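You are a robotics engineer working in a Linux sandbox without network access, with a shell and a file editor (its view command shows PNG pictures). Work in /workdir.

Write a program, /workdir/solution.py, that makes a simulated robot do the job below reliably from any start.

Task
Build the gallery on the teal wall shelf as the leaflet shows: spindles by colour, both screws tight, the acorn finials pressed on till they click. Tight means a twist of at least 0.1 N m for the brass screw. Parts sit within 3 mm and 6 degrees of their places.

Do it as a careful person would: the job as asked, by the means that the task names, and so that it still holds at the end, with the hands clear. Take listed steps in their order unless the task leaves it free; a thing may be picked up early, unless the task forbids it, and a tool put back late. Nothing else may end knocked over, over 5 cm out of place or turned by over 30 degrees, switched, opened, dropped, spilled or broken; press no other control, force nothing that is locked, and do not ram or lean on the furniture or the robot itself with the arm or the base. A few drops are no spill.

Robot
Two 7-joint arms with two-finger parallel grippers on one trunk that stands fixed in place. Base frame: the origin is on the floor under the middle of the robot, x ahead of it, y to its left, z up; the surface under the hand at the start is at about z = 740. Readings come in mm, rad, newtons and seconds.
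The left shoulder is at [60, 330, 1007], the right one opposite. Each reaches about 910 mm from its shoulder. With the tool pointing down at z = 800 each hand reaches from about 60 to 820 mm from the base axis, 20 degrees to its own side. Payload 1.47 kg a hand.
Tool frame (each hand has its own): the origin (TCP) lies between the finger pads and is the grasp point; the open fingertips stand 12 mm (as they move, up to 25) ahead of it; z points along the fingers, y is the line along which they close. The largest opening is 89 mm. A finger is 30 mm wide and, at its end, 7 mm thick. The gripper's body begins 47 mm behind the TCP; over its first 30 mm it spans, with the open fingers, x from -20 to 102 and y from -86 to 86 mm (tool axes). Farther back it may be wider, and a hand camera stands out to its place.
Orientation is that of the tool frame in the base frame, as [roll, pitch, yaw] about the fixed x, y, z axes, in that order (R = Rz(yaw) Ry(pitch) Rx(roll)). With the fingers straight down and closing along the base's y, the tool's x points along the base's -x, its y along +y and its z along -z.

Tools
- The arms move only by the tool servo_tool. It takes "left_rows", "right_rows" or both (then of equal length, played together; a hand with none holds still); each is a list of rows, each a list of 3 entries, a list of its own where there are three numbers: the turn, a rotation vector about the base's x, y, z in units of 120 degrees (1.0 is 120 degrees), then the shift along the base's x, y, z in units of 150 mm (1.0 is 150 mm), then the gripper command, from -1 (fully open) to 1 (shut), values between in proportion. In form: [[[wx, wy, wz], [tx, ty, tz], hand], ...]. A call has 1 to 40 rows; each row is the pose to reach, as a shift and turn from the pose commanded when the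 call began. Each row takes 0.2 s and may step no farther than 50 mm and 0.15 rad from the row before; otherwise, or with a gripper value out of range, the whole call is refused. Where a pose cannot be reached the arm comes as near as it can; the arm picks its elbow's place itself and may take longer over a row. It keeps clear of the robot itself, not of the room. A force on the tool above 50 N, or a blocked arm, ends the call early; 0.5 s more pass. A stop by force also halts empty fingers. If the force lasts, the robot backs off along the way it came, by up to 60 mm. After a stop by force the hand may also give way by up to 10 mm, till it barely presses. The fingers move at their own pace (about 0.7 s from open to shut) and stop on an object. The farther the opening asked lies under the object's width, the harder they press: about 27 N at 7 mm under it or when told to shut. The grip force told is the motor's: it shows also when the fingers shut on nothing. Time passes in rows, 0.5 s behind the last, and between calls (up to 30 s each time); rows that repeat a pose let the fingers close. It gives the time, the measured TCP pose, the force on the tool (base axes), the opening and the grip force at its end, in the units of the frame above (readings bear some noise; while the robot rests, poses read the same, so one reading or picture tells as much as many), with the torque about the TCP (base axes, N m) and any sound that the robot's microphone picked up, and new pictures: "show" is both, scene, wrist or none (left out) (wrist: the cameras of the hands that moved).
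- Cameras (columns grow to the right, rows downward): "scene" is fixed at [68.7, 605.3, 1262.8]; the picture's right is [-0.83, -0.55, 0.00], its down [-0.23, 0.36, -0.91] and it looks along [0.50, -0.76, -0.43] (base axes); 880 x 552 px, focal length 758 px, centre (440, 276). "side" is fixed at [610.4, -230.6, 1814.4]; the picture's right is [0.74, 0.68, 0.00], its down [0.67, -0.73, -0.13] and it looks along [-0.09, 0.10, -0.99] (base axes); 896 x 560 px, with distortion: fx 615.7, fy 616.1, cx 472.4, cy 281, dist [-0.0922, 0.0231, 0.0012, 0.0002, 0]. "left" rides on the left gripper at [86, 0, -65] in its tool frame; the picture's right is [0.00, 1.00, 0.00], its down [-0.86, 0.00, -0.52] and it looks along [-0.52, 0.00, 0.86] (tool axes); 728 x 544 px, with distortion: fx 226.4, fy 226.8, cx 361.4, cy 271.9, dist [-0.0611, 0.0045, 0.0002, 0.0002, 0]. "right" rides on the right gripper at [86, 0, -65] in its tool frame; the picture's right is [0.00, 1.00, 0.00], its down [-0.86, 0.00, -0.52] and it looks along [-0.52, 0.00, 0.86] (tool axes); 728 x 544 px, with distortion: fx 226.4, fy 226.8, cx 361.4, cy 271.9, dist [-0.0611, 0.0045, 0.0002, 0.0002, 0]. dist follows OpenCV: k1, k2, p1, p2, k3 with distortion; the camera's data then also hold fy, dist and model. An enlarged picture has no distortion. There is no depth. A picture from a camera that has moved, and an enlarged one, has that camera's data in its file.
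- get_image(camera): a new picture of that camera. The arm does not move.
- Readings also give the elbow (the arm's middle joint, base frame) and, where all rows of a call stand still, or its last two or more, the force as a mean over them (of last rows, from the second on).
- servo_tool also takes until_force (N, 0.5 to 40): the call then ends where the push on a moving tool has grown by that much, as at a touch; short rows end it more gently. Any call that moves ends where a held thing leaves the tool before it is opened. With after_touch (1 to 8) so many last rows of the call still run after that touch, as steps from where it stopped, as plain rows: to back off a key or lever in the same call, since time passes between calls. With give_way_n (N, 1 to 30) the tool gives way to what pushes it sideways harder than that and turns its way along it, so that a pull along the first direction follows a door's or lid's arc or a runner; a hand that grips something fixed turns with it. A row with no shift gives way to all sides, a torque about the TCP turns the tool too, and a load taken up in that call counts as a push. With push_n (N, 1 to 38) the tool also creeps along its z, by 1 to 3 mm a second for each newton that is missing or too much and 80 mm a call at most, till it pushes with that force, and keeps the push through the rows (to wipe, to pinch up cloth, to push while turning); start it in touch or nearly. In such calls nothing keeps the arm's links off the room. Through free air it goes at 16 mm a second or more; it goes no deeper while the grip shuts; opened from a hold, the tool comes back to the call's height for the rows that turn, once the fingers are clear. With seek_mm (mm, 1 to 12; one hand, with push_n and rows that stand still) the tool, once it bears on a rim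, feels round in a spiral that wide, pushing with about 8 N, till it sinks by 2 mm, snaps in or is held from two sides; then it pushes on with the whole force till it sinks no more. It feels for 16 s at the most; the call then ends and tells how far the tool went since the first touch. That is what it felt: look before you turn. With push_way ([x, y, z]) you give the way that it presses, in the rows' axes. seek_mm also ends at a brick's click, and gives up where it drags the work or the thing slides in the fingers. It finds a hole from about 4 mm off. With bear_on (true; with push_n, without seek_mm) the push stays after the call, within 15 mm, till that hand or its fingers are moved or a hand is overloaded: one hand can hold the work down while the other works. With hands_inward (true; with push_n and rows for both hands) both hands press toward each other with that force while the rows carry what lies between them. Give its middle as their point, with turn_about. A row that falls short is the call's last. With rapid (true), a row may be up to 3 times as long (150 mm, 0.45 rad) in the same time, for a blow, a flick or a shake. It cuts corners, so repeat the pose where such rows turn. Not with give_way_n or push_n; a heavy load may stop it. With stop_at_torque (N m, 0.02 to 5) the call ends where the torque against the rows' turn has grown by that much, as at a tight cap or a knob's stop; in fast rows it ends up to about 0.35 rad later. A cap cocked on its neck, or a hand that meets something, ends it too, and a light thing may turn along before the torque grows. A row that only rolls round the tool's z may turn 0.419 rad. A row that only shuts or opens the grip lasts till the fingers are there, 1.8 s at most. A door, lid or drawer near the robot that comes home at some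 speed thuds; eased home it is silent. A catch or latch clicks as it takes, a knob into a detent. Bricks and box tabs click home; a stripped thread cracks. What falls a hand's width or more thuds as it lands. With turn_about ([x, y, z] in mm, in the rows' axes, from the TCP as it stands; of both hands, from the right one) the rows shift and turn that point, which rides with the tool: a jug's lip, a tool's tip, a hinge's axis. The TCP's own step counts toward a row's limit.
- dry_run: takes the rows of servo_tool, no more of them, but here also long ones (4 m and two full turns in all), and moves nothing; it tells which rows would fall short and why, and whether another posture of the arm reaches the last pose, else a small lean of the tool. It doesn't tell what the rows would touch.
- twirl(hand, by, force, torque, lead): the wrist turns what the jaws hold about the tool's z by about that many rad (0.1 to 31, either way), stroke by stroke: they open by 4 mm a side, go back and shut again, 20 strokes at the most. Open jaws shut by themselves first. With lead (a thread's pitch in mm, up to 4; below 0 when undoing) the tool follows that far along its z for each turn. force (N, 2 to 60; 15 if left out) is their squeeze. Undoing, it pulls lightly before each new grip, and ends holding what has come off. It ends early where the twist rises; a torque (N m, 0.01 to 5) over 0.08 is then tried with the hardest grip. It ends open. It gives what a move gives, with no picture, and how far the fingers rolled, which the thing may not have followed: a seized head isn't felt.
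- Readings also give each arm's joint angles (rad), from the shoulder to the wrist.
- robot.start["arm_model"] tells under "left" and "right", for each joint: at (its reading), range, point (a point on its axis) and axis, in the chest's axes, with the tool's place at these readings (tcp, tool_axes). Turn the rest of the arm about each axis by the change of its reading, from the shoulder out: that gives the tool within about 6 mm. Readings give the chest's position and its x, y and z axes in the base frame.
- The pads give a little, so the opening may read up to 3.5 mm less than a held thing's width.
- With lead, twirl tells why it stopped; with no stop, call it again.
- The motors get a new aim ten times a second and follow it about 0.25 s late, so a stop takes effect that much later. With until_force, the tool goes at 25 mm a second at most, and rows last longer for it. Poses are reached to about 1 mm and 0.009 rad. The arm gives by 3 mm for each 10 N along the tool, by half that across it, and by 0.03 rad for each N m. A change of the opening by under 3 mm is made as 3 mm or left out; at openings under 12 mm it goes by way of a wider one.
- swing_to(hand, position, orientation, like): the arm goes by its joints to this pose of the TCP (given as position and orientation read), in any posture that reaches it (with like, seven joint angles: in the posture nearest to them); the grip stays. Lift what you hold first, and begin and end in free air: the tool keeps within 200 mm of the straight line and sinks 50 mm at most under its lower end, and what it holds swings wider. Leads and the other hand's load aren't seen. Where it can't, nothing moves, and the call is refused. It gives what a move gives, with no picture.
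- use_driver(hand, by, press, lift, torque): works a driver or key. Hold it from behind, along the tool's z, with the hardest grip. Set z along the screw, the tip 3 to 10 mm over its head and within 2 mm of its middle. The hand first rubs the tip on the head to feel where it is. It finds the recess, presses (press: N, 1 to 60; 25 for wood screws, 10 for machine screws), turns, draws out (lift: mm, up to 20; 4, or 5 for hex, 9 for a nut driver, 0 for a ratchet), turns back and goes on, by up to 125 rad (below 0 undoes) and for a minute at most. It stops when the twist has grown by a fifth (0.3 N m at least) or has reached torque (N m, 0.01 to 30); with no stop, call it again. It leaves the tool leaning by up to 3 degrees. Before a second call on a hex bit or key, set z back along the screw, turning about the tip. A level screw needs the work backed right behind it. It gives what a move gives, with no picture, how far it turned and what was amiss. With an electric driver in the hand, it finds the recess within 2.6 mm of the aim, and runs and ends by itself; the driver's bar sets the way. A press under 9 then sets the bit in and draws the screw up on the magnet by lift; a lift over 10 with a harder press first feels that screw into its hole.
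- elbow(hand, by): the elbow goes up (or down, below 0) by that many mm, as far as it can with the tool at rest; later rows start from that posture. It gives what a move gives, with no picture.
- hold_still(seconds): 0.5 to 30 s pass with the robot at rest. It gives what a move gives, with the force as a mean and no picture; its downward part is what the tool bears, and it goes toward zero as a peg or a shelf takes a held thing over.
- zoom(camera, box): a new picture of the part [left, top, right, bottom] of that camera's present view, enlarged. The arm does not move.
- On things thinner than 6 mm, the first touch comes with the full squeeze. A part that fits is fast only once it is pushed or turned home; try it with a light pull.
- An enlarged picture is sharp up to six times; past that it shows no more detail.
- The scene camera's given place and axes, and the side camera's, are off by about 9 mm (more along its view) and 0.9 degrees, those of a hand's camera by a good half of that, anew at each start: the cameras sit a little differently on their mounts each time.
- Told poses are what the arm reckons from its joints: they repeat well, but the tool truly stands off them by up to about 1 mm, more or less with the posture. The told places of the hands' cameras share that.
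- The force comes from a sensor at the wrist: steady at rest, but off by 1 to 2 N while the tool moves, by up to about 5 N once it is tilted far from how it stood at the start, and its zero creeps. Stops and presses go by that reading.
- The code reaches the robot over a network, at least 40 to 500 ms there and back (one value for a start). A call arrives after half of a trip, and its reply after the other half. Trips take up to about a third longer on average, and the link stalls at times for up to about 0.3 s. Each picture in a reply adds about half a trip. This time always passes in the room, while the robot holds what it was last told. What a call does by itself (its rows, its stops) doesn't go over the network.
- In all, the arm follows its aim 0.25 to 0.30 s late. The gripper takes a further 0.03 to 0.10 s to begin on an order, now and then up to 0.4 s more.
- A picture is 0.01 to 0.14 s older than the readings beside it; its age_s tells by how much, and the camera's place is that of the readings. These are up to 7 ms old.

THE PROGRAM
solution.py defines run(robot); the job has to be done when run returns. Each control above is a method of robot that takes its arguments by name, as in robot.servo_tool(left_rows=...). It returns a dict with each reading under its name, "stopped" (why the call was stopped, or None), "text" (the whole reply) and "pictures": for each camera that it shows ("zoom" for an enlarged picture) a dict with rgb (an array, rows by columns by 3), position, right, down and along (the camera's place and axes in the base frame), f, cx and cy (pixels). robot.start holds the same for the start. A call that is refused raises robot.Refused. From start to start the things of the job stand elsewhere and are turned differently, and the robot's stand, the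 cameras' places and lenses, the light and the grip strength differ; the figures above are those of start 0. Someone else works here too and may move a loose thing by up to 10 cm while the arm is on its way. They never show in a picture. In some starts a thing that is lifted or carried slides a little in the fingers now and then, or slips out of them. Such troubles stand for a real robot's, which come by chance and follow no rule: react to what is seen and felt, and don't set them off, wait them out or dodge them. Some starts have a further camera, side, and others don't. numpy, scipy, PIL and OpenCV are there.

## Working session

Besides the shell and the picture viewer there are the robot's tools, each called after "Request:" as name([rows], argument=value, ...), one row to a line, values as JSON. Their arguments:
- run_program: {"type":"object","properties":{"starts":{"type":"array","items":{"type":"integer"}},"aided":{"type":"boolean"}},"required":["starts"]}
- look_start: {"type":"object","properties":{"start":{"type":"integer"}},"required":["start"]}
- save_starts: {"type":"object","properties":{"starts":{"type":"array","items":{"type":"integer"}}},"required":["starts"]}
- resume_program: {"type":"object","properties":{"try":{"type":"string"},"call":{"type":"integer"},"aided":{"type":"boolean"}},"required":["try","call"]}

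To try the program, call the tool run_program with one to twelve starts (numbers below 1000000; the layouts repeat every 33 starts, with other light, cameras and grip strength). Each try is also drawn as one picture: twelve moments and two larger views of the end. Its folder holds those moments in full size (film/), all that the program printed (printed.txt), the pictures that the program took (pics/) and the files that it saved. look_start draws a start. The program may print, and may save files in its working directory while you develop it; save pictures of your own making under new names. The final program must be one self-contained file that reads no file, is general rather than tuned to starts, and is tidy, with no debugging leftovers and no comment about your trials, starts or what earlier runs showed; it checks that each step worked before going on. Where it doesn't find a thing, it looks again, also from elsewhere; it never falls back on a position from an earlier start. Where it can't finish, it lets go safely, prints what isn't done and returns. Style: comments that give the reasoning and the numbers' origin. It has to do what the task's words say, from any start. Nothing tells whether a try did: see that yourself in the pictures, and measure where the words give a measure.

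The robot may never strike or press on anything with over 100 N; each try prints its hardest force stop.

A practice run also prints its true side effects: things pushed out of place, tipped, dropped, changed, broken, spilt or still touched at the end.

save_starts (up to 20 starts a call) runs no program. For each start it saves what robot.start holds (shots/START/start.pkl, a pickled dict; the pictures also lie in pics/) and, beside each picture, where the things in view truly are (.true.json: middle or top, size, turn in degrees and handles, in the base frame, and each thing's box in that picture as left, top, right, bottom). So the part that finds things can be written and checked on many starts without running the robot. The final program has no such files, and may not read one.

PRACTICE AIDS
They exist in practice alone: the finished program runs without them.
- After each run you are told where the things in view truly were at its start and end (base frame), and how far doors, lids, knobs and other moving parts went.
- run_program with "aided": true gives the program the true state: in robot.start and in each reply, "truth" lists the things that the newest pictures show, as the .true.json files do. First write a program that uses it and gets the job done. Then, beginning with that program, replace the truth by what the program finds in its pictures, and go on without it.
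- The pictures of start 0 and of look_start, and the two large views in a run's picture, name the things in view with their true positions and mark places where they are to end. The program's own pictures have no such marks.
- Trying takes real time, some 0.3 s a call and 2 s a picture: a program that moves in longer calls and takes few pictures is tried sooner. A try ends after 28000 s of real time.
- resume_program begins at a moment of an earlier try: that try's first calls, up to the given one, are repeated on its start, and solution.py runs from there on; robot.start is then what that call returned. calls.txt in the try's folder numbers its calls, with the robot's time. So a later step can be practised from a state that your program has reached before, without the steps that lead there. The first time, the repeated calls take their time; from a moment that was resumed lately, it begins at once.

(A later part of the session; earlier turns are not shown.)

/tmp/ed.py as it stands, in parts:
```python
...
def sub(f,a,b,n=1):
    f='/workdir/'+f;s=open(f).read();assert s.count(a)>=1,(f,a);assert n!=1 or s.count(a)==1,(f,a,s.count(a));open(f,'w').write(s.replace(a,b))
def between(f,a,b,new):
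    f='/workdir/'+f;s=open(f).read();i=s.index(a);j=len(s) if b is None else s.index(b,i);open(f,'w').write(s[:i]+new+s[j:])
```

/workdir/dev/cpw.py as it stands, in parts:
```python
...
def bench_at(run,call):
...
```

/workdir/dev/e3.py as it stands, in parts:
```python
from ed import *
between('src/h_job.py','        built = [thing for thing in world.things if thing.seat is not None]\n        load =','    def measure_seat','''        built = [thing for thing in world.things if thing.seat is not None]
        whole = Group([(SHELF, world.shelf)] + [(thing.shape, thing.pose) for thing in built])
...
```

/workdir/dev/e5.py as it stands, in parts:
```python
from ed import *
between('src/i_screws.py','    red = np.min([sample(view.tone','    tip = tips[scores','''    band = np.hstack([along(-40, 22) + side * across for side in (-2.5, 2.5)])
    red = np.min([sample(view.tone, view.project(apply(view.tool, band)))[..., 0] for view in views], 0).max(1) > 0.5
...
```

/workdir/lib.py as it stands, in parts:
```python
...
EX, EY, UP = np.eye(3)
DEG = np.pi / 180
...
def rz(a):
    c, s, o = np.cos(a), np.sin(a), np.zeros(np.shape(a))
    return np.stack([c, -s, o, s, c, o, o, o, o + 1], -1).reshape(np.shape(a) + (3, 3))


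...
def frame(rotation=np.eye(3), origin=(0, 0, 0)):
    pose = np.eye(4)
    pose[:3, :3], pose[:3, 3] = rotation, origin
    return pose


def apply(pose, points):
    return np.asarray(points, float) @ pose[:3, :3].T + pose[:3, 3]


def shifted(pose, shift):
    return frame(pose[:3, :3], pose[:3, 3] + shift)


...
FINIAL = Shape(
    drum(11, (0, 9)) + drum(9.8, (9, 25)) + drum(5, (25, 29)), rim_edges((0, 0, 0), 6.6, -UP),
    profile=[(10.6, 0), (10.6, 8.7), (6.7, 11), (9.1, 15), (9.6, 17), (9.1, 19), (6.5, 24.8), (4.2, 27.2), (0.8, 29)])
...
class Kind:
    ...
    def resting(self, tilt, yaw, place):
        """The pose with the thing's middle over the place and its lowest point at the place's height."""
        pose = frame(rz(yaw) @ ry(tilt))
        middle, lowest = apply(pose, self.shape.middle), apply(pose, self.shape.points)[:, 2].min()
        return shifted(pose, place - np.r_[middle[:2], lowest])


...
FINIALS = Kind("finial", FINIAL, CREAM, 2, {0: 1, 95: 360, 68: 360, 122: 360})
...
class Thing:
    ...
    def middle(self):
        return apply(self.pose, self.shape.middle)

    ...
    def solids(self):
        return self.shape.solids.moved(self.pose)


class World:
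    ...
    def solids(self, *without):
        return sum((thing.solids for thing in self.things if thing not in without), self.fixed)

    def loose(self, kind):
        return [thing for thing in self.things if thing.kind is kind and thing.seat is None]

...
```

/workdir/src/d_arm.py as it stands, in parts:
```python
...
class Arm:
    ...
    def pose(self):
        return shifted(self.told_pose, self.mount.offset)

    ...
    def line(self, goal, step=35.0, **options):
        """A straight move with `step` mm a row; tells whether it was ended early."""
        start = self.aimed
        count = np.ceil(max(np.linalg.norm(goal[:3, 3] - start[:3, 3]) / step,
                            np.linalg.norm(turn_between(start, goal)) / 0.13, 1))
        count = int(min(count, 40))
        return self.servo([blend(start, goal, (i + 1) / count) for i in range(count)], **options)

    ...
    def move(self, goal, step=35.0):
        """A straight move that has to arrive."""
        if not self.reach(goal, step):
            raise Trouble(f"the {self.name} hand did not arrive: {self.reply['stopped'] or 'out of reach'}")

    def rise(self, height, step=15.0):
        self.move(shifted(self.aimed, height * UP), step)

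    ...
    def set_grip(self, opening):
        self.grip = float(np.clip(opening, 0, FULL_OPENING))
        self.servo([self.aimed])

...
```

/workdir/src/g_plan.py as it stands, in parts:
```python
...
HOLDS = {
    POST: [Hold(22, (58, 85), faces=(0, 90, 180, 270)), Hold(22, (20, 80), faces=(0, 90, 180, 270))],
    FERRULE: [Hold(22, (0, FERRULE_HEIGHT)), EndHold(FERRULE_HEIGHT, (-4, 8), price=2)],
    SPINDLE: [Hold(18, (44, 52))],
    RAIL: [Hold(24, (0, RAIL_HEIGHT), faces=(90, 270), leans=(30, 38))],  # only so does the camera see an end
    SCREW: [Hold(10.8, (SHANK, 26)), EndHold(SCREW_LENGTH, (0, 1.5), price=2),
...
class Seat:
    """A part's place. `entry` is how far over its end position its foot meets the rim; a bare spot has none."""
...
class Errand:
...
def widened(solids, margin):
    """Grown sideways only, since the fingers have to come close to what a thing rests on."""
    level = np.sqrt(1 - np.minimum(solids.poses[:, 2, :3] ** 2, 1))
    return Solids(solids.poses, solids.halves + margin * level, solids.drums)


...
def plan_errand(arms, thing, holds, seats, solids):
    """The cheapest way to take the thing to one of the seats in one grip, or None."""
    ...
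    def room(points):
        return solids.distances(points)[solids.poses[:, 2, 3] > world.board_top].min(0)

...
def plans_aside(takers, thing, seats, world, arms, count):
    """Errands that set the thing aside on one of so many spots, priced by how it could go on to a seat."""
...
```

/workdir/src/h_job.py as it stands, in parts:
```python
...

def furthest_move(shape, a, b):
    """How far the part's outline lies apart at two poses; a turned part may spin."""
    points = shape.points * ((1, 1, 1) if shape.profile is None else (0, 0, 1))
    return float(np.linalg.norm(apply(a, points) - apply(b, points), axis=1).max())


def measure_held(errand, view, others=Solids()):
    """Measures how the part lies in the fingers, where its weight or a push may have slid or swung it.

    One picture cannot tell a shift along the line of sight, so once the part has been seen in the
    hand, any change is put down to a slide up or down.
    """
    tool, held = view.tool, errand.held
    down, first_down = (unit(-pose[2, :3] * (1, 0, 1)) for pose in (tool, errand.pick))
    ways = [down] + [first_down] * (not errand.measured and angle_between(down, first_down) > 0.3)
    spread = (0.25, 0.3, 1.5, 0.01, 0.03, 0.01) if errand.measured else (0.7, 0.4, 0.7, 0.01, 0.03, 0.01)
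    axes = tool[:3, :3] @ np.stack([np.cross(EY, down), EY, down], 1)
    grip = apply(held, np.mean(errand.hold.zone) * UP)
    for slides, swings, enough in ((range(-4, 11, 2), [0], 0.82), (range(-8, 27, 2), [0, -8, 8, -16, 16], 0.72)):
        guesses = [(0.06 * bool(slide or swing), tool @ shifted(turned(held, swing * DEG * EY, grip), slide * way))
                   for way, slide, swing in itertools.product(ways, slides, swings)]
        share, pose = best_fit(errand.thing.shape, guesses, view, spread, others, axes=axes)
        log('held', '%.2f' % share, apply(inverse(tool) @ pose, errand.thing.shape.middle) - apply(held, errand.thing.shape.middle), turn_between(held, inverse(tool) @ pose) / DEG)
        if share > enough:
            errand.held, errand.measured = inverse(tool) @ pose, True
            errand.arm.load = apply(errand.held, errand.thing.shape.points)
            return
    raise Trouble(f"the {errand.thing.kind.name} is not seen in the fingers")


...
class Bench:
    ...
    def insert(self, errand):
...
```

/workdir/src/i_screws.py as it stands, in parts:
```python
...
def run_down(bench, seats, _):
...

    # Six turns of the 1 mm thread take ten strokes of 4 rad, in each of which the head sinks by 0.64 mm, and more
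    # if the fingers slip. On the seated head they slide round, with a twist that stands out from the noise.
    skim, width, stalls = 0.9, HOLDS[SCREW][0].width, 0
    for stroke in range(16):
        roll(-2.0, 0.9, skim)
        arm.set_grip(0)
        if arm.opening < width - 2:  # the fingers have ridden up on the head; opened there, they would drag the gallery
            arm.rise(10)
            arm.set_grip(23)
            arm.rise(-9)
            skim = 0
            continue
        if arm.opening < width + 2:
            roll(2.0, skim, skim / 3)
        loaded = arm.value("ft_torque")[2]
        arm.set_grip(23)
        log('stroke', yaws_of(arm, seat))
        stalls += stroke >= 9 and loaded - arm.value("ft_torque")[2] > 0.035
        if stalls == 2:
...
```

```bash
cd /workdir; cat src/g_plan.py
```

```text
# ---------------------------------------------------------------------------------------------
# Choosing hand and grip
# ---------------------------------------------------------------------------------------------

class Hold:
    """A grip across a part's axis: `width` lies between the pads along the stretch `zone` of that axis.

    `faces` lists in degrees the turns about the axis that give the same grip; a turned part has any.
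    `leans` lists the angles between the fingers and the axis, if only some will do, and `depth` says
    how far within the pads' edges the axis has to get; twice that is as good as can be.
    """

    def __init__(self, width, zone, faces=None, price=0.0, leans=None, depth=2.5):
        self.width, self.zone, self.price, self.only_leans, self.depth = width, zone, price, leans, depth
        self.faces = None if faces is None else np.array(faces) * DEG

    def leans(self, pose):
        """The leans that are worth trying on a part at this pose; one of them has the fingers straight down."""
        plumb = round(angle_between(pose[:3, 2], UP) / DEG)
        return np.unique(self.only_leans or (-30, -15, 0, 15, 30, 45, 60, 68, 75, 90, 105, plumb)) * DEG

    def bases(self, shape, pose):
        """The frames from which `grips` count, one for each way round that the part can be taken."""
        level = np.arctan2(pose[2, 1], pose[2, 0] + 1e-3)
        # When the part lies, only a narrow range of spins is of use, so they are tried more closely.
        step = 15 if abs(pose[2, 2]) > 0.9 else 3.75 if shape is DRIVER else 7.5
        spins = level + np.arange(0, 360, step) * DEG if self.faces is None else self.faces
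        return [pose @ frame(rz(spin)) for spin in spins]

    def squared(self, shape, held):
        """The part's pose in the tool frame once the pads have centred it and laid it flat against them."""
        centre = apply(held, np.mean(self.zone) * UP)
        across = unit(held[1, :3] * (1, 1, 0)) if self.faces is None else np.round(held[1, :3])
        across = held[:3, :3] @ across
        held = turned(held, unit(np.cross(across, EY)) * angle_between(across, EY), centre)
        return shifted(held, -centre[1] * EY)

    @functools.lru_cache(None)
    def grips(self, lean):
        """The costs and tool poses of the grips with the fingers at this lean to the axis, cheapest first."""
        axes, tip = tool_axes(0, lean), finger_tip(self.width)
        across, along = (v.ravel() for v in np.meshgrid(np.arange(-18, 18.1, 1.5), np.arange(-8, 24.1, 0.75)))
        poses = np.tile(frame(axes), (len(across), 1, 1))
        poses[:, :3, 3] = np.mean(self.zone) * UP - np.stack([across, 0 * across, tip - along], 1) @ axes.T
        x, _, z = ((np.linspace(*self.zone, 12)[:, None] * UP - poses[:, None, :3, 3]) @ axes).T
        depth = np.minimum(FINGER_HALF_WIDTH - np.abs(x), np.minimum(tip - z, z - tip + PAD_LENGTH))
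        # The part should lie well inside the pads, but not so deep that the hand is in its way.
        shallow = 1 - np.clip(depth / (2 * self.depth), 0, 1).mean(0)
        costs = self.price + 3 * shallow + 0.015 * np.abs(across) + 0.01 * np.abs(along - 14)
        firm = np.flatnonzero(((depth > min(self.depth, 2)).mean(0) > 0.1) & (depth.max(0) > self.depth))
        firm = firm[costs[firm].argsort()]
        return costs[firm], poses[firm]


class EndHold(Hold):
    """A grip on both ends of a lying part, for where a wall leaves no room at its side."""

    def bases(self, shape, pose):
        yaws = azimuth(pose[:3, 2]) + np.array([0.5, -0.5]) * np.pi
        return [frame(rz(yaw), apply(pose, shape.middle)) for yaw in yaws if abs(pose[2, 2]) < 0.2]

    def squared(self, shape, held):
        return shifted(held, -apply(held, shape.middle)[1] * EY)


# The first hold of each part is the one in which it is built in; the others only serve to move it.
HOLDS = {
    POST: [Hold(22, (58, 85), faces=(0, 90, 180, 270)), Hold(22, (20, 80), faces=(0, 90, 180, 270))],
    FERRULE: [Hold(22, (0, FERRULE_HEIGHT)), EndHold(FERRULE_HEIGHT, (-4, 8), price=2)],
    SPINDLE: [Hold(18, (44, 52))],
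    RAIL: [Hold(24, (0, RAIL_HEIGHT), faces=(90, 270), leans=(30, 38))],  # only so does the camera see an end
    SCREW: [Hold(10.8, (SHANK, 26)), EndHold(SCREW_LENGTH, (0, 1.5), price=2),
            Hold(7.5, (8, 26), price=10, depth=1.5)],  # a last resort: the pads' corners on shank or head
    FINIAL: [Hold(21.2, (0, 8.7)), EndHold(29, (-3, 0), price=1)],
    DRIVER: [Hold(33, (145, 165), leans=(68, 75), depth=4.5)]}  # the palm must not hide its tip
# The tilts in degrees at which each can be put down. A ferrule let go at under 57 tips onto its face.
LAID_DOWN = {POST: [90], FERRULE: [0, 35, 90], SPINDLE: [90], RAIL: [0], SCREW: [83], FINIAL: [0, 95], DRIVER: []}
SLACK = 4.0  # a side, when the fingers let go


class Seat:
    """A part's place. `entry` is how far over its end position its foot meets the rim; a bare spot has none."""

    def __init__(self, kind, pose, entry=0.0, gap=16.0):
        self.kind, self.pose, self.entry = kind, pose, entry
        self.hover = (entry + gap) * UP  # from where the camera sees foot and rim apart
        # The screw heads and spindle tops that finials and rail go over are narrower than the grip.
        self.floor = apply(pose, kind.shape.points)[:, 2].min() + entry * (kind not in (FINIALS, RAILS))
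        self.thing = None
        self.fast = False  # whether its screw is tight or its finial has clicked
        self.checked = False  # whether its part was still seen in place once its neighbours were in

    @property
    def rim(self):
        return self.pose[:3, 3] + self.entry * UP

    def has(self, pose):
        """Whether a part at this pose is in place. The task allows 3 mm and 6 degrees; one that is
        too high by nearly that much is caught on the rim. A loose screw sinks the rest as it is turned."""
        if pose is None:
            return False
        shift = apply(pose, self.kind.shape.middle) - apply(self.pose, self.kind.shape.middle)
        if self.kind is SCREWS and self.entry < SHANK:
            shift[2] /= 3
        return shift[2] < 1.8 and np.linalg.norm(shift) < 3 and angle_between(pose[:3, 2], UP) < 5 * DEG


class Errand:
    """One part's way: the hand, the tool's poses and postures at both ends, and the opening to come with."""

    def __init__(self, arm, thing, hold, cost, pick, place):
        self.arm, self.thing, self.hold, self.cost = arm, thing, hold, cost
        self.pick, self.q_pick, self.opening = pick
        self.seat, self.place, self.q_place = place
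        self.held = None  # the part's pose in the tool frame, while the hand has it
        self.measured = False  # whether that has been seen, and not just reckoned


def widened(solids, margin):
    """Grown sideways only, since the fingers have to come close to what a thing rests on."""
    level = np.sqrt(1 - np.minimum(solids.poses[:, 2, :3] ** 2, 1))
    return Solids(solids.poses, solids.halves + margin * level, solids.drums)


def ways_to_hold(arm, hold, shape, poses, lean, skew, near=None):
    """The bases of the part at these poses that the arm reaches, each with its cost and its pose's index."""
    found = []
    for index, pose in enumerate(poses):
        for base in hold.bases(shape, pose):
            tool = base @ hold.grips(lean)[1][0]
            # The fingers must close nearly level and not point up, and the camera must not be slung under them.
            if abs(tool[2, 1]) < skew and tool[2, 2] < 0.3 and tool[2, 0] > -0.72:
                tilt = np.arctan2(tool[2, 0], -tool[2, 2])
                cost = arm.posture(tool, near, pull=0.06)[1] + max(0.5 * tilt, -1.2 * tilt) + 4 * abs(tool[2, 1])
                cost += 1.5 * sum(np.linalg.norm(snag[:3, 3] - tool[:3, 3]) < 50
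                                  and np.linalg.norm(turn_between(snag, tool)) < 20 * DEG for snag in arm.snags)
                found.append((cost, base, index))
    return sorted((way for way in found if way[0] < np.inf), key=rating)


def clearing(top, pose, opening):
    """How far the hand has to rise from this pose to have its fingertips well over that height."""
    return top + 15 - fingertip_height(pose, opening)


def reachable(arm, pose, lift, solids):
    """A posture for the pose from which the hand can also go straight up, by that lift or more; else None."""
    (q, _), high = arm.posture(pose), shifted(pose, max(lift + 8, 60) * UP)
    if q is not None and arm.link_room(q, solids) > 0 and len(arm.postures(high)):
        return None if arm.follow(pose, high, q) is None else q
    return None


def first_clear(poses, opening, solids):
    """The index of the first pose at which the hand has room, or None."""
    points, gaps = hand_points(opening)
    solids, left = solids.near(apply(poses[0], (20, 0, -90)), 220), np.arange(len(poses))
    while len(left):
        room = solids.distance(apply(poses[left[0]], points)) - gaps
        worst = room.argmin()
        if room[worst] > 0.8:
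            return left[0]
        # The same point of the hand rules out most of the other poses at little cost.
        left = left[solids.distance(poses[left, :3, :3] @ points[worst] + poses[left, :3, 3]) - gaps[worst] > 0.81]
    return None


def hidden_share(arm, tool, points, solids):
    """How many of the points the solids or the palm hide from the camera while the hand is at this pose."""
    hidden = (solids + PALM.grown(4).moved(tool)).hide(points[solids.distance(points) > 0], arm.eye_pose(tool)[:3, 3])
    return hidden.sum() / max(len(hidden), 1)


def best_pick(arm, thing, width, costs, grips, ways, solids):
    """The cheapest grip that has room: its cost, the grip, and the tool's pose, posture and opening."""
    best = np.inf, None, None
    for crowding, gap, margin in ((0, 6, 5), (0.7, 4, 2.5), (2, 2.5, 1), (5, 1.7, -0.3)):
        around = widened(solids, margin) + thing.solids
        for base_cost, base, _ in ways:
            within = base_cost + crowding + costs < best[0]
            i = first_clear(base @ grips[within], width + 2 * gap, around) if within.any() else None
            if i is None:
                continue
            pose = base @ grips[i]
            q = reachable(arm, pose, clearing(thing.top, pose, width + 2 * gap), solids)
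            if q is not None:
                hidden = hidden_share(arm, shifted(pose, 25 * UP), thing.core, solids)
                cost = base_cost + crowding + costs[i] + 2 * hidden
                best = min(best, (cost, grips[i], (pose, q, width + 2 * gap)), key=rating)
    return best


def best_place(arm, seats, width, grip, ways, solids):
    """The cheapest way to bring that grip to one of the seats: its cost, and the seat, pose and posture."""
    best = np.inf, None
    for crowding, margin in ((0, 5), (0.7, 2)):
        around = widened(solids, margin)
        for base_cost, base, index in ways:
            seat, pose = seats[index], base @ grip
            if base_cost + crowding < best[0] and hand_room(pose, width + 2 * SLACK, around) > 0.8:
                shape = seat.kind.shape
                q = reachable(arm, pose, clearing(apply(seat.pose, shape.points)[:, 2].max(), pose, width), solids)
                tool, part = shifted(pose, seat.hover), shifted(seat.pose, seat.hover)
                rim = seat.rim + UP + np.vstack([circle(4, 12), circle(11, 12)])
                blind = hidden_share(arm, tool, rim, solids + shape.solids.moved(part)) * (shape is not RAIL)
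                hidden = hidden_share(arm, tool, apply(part, shape.core), solids)
                cost = base_cost + crowding + 3 * hidden + 8 * blind ** 3
                if q is not None and cost < best[0]:
                    best = cost, (seat, pose, q)
    return best


def plan_errand(arms, thing, holds, seats, solids):
    """The cheapest way to take the thing to one of the seats in one grip, or None."""
    shape, options, best = thing.shape, [], None
    poses = [thing.pose] + [thing.pose @ frame(ry(np.pi), FERRULE_HEIGHT * UP)] * (shape is FERRULE)  # either end up
    for arm, hold, lean in [(arm, hold, lean) for arm in arms for hold in holds for lean in hold.leans(thing.pose)]:
        picks = ways_to_hold(arm, hold, shape, poses, lean, 0.4 if shape is DRIVER else 0.3, arm.joints)
        places = ways_to_hold(arm, hold, shape, [seat.pose for seat in seats], lean, 0.1) if picks else []
        if places:
            costs, grips = hold.grips(lean)
            _, base, index = places[0]
            high = fingertip_height(base @ grips, hold.width) > seats[index].floor + 1.3
            if high.any():
                least = picks[0][0] + costs[high][0] + places[0][0]
                options.append((least, arm, hold, costs[high], grips[high], picks, places))
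    for least, arm, hold, costs, grips, picks, places in sorted(options, key=rating):
        if best is not None and least > best.cost:
            break
        pick_cost, grip, pick = best_pick(arm, thing, hold.width, costs, grips, picks, solids)
        if pick is not None:
            place_cost, place = best_place(arm, seats, hold.width, grip, places, solids)
            if place is not None and (best is None or pick_cost + place_cost < best.cost):
                best = Errand(arm, thing, hold, pick_cost + place_cost, pick, place)
    return best


def spare_seats(world, thing, count):
    """Poses on so many free spots of the board, near the robot, where the thing can be put down and taken anew."""
    def room(points):
        return solids.distances(points)[solids.poses[:, 2, 3] > world.board_top].min(0)

    grid = np.stack(np.meshgrid(np.arange(-125, 126, 25), np.arange(-350, 351, 25), [BOARD_THICKNESS]), -1)
    spots, solids, chosen = apply(world.board, grid.reshape(-1, 3)), world.solids(thing), []
    crowding = np.maximum(50 + thing.shape.radius - room(spots + 8 * UP), 0)
    for spot in spots[(np.linalg.norm(spots[:, :2] - (480, 0), axis=1) / 100 + crowding / 8).argsort()]:
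        if len(chosen) < count and all(np.linalg.norm(spot - other) > 60 for other in chosen):
            chosen.append(spot)
    for tilt in LAID_DOWN[thing.shape]:
        yaws = np.arange(12) * 30 * DEG if tilt > 0 or thing.shape is RAIL else [0]
        poses = [thing.kind.resting(tilt * DEG, yaw, spot) for spot in chosen for yaw in yaws]
        yield [Seat(thing.kind, pose) for pose in poses if room(apply(pose, thing.shape.points)).min() > 5]


def plans_aside(takers, thing, seats, world, arms, count):
    """Errands that set the thing aside on one of so many spots, priced by how it could go on to a seat."""
    solids, holds = world.solids(thing), HOLDS[thing.shape]
    for spots in spare_seats(world, thing, count):
        while errand := plan_errand(takers, thing, holds, spots, solids):
            rest = errand.seat.pose
            errand.cost += 2.5 + 4 * (thing.shape is FERRULE) * (1 - rest[2, 2])  # on its side it may roll
            if thing.shape is FERRULE and rest[2, 2] > 0.5:
                rest = thing.kind.resting(0, 0, np.r_[rest[:2, 3], world.board_top])
            stuck = bool(seats) and not plan_errand(arms, Thing(thing.kind, rest), holds[:1], seats, solids)
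            errand.cost += 5 * stuck  # from there it would have to be set aside once more
            yield errand
            if not stuck:
                break
            spots.remove(errand.seat)


def plan(takers, thing, seats, world, arms):
    """An errand for one of the takers: to a seat or, if no good grip serves at both ends, to a spare spot."""
    direct = plan_errand(takers, thing, HOLDS[thing.shape][:1], seats, world.solids(thing))
    if direct is not None and (direct.cost < 6.5 or thing.set_aside):
        return direct
    aside = list(plans_aside(takers, thing, seats, world, arms, 1))
    if direct is None and not aside:  # the best spot may be out of reach for the only arm that gets at the thing
        aside = list(itertools.islice(plans_aside(takers, thing, seats, world, arms, 12), 3))
    return min(filter(None, [direct] + aside), key=lambda errand: errand.cost, default=None)


def plan_tow(arms, ferrule, seats, world):
    """The shortest straight slide that brings a standing ferrule to where a hand can take it."""
    solids, on_board = world.solids(ferrule), ferrule.middle[2] > world.board_top + FERRULE_HEIGHT / 4
    for length, way in itertools.product(range(40, 221, 20), circle(1, 36)):
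        swept = ferrule.middle + np.arange(10, length + 1, 5)[:, None, None] * way + circle(11, 12)
        stays_level = not on_board or world.beyond_board(ferrule.middle + length * way) < -8
        if stays_level and solids.distance(swept.reshape(-1, 3)).min() > 2:
            short_of_it = Thing(FERRULES, shifted(ferrule.pose, (length - 15) * way))
            if plan_errand(arms, short_of_it, HOLDS[FERRULE][:1], seats, solids):
                return length * way
    raise Trouble("a ferrule stands where no hand gets at it")


def leaflet_steps(shelf):
    """The seats in the leaflet's order; within one step the order is free."""
    row, ends = PITCH * np.arange(-2, 3), (-POST_Y, POST_Y)
    post_top = POST_LENGTH - TENON
    rail_top = post_top + RAIL_HEIGHT

    def seats(kinds, ys, z, entry):
        return [Seat(kind, shelf @ frame(origin=(0, y, z)), entry) for kind, y in zip(itertools.cycle(kinds), ys)]

    return [seats([POSTS], ends, -TENON, TENON),
            seats([FERRULES], row, -RECESS, RECESS),
            seats([BLUE, ORANGE, YELLOW, ORANGE], row, FERRULE_HEIGHT - RECESS - SPINDLE_PIN, SPINDLE_PIN),
            seats([RAILS], [0], post_top, 7),
            seats([SCREWS], ends, post_top - THREAD_START, RAIL_HEIGHT + THREAD_START),
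            seats([FINIALS], ends, rail_top, SCREW_LENGTH - SHANK)]
```

```bash
cd /workdir; python3 - <<'E'
import sys; sys.path.insert(0,'dev')
from ed import *
between('src/g_plan.py','''            stuck = bool(seats) and not plan_errand''','''            spots.remove(errand.seat)''','''            onward = plan_errand(arms, Thing(thing.kind, rest), holds[:1], seats, solids)
            # A grip that only just fits may not once the thing lies there, and it would be set aside once more.
            doubt = bool(seats) * (np.clip(onward.cost - 8, 0, 5) if onward else 5)
            errand.cost += doubt
            yield errand
            if not doubt:
                break
''')
sub('src/g_plan.py','''        yield [Seat(thing.kind, pose) for pose in poses if room(apply(pose, thing.shape.points)).min() > 5]
''','''        yield [Seat(thing.kind, pose) for pose in poses
               if room(apply(pose, thing.shape.points)).min() > 5 and furthest_move(thing.shape, pose, thing.pose) > 6]
''')
s=open('src/h_job.py').read()
i=s.index('def furthest_move'); j=s.index('def measure_held')
fm=s[i:j]
open('src/h_job.py','w').write(s[:i]+s[j:])
sub('src/g_plan.py','def widened(solids, margin):',fm+'def widened(solids, margin):')
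sub('src/i_screws.py','''            arm.rise(10)
            arm.set_grip(23)
            arm.rise(-9)
''','''            arm.line(shifted(arm.aimed, 10 * UP), 5)
            arm.set_grip(23)
            arm.move(shifted(pose @ frame(rz(-2.0)), UP))
''')
E
python3 build.py dev/hooks.py dev/main.py; cd dev; cat > t_54.py <<'E'
from cpw import *
import time
w,arms,steps=bench_at('029_start54',876)
f=w.loose(FINIALS)[0]; seats=[s for s in steps[5] if s.thing is None]
print(f.middle,f.pose[:3,2],f.set_aside)
for a in arms: a.reading={**a.reading}
t=time.time()
for e in plans_aside(arms,f,seats,w,arms,1):
    o=plan_errand(arms,Thing(f.kind,e.seat.pose),HOLDS[FINIAL][:1],seats,w.solids(f))
    print(e.arm.name,'%.1f'%e.cost,e.seat.pose[:3,3],e.seat.pose[:3,2],o and o.cost,time.time()-t)
rest=f.kind.resting(95*DEG,30*DEG,np.r_[f.middle[:2],w.board_top])
o=plan_errand(arms,Thing(f.kind,rest),HOLDS[FINIAL][:1],seats,w.solids(f)); print(rest[:3,3],f.pose[:3,3],o and o.cost)
E
python3 t_54.py
```

```text
[460.56  -2.43 758.62] [ 0.86  0.5  -0.08] True
right 5.0 [472.76   4.39 760.7 ] [-0.86 -0.5  -0.09] 4.499905934258253 9.761055946350098
[448.05  -9.65 760.72] [448.03  -9.63 759.73] None
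```

```bash
cd /workdir; python3 - <<'E'
import sys; sys.path.insert(0,'dev')
from ed import *
sub('src/i_screws.py','''            arm.line(shifted(arm.aimed, 10 * UP), 5)
''','''            arm.line(shifted(arm.aimed, 10 * UP))
''')
E
python3 build.py --final; python3 dev/lint.py; python3 build.py dev/hooks.py dev/main.py; cd dev; timeout 400 python3 t_plan.py 0 9 2>&1 | tail -20; rm -rf /tmp/src_030; cp -r /workdir/src /tmp/src_030
```

```text
undefined set()
unused arg squared shape
2724 lines
start 0 [ 555.98 -129.07  769.06]
  screw          [  51. -212.  -16.] tilt  83 RELAY r 6.4 Hold yaw  163 tilt   -0 open 22.8 -> [-84. 125. -17.] yaw  180 tilt   -0
  finial         [  29. -389.  -10.] tilt  95 r 6.0 yaw  -72 tilt   -5 open 33.2 -> 135.0 yaw  -45 tilt   90 [-0.34  0.59 -0.03  1.79  0.12  0.82  0.8 ] [ 0.91  0.97  0.22  1.44 -1.51  1.87  2.44]
  finial         [ -26. -424.  -19.] tilt  95 r 6.8 yaw   91 tilt   -5 open 29.2 -> -135.0 yaw   75 tilt   90 [-0.43  0.45  0.02  2.08 -0.16  0.58 -1.87] [-0.24  0.64 -0.21  2.05  1.49  1.75 -2.69]
  time 21
start 9 [608.11  70.5  769.93]
  screw          [ 157. -232.  -25.] tilt  83 RELAY r 6.7 EndHold yaw   -0 tilt   15 open 39.0 -> [-129.  -64.  -17.] yaw   30 tilt   15
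  finial         [  -2. -335.   -6.] tilt   0 r 5.5 yaw  106 tilt  -30 open 33.2 -> 135.0 yaw -105 tilt  -30 [ 0.34  0.56 -0.06  1.9  -0.7   0.82 -1.05] [0.7  0.85 0.03 1.19 0.41 0.7  2.28]
  time 14
```

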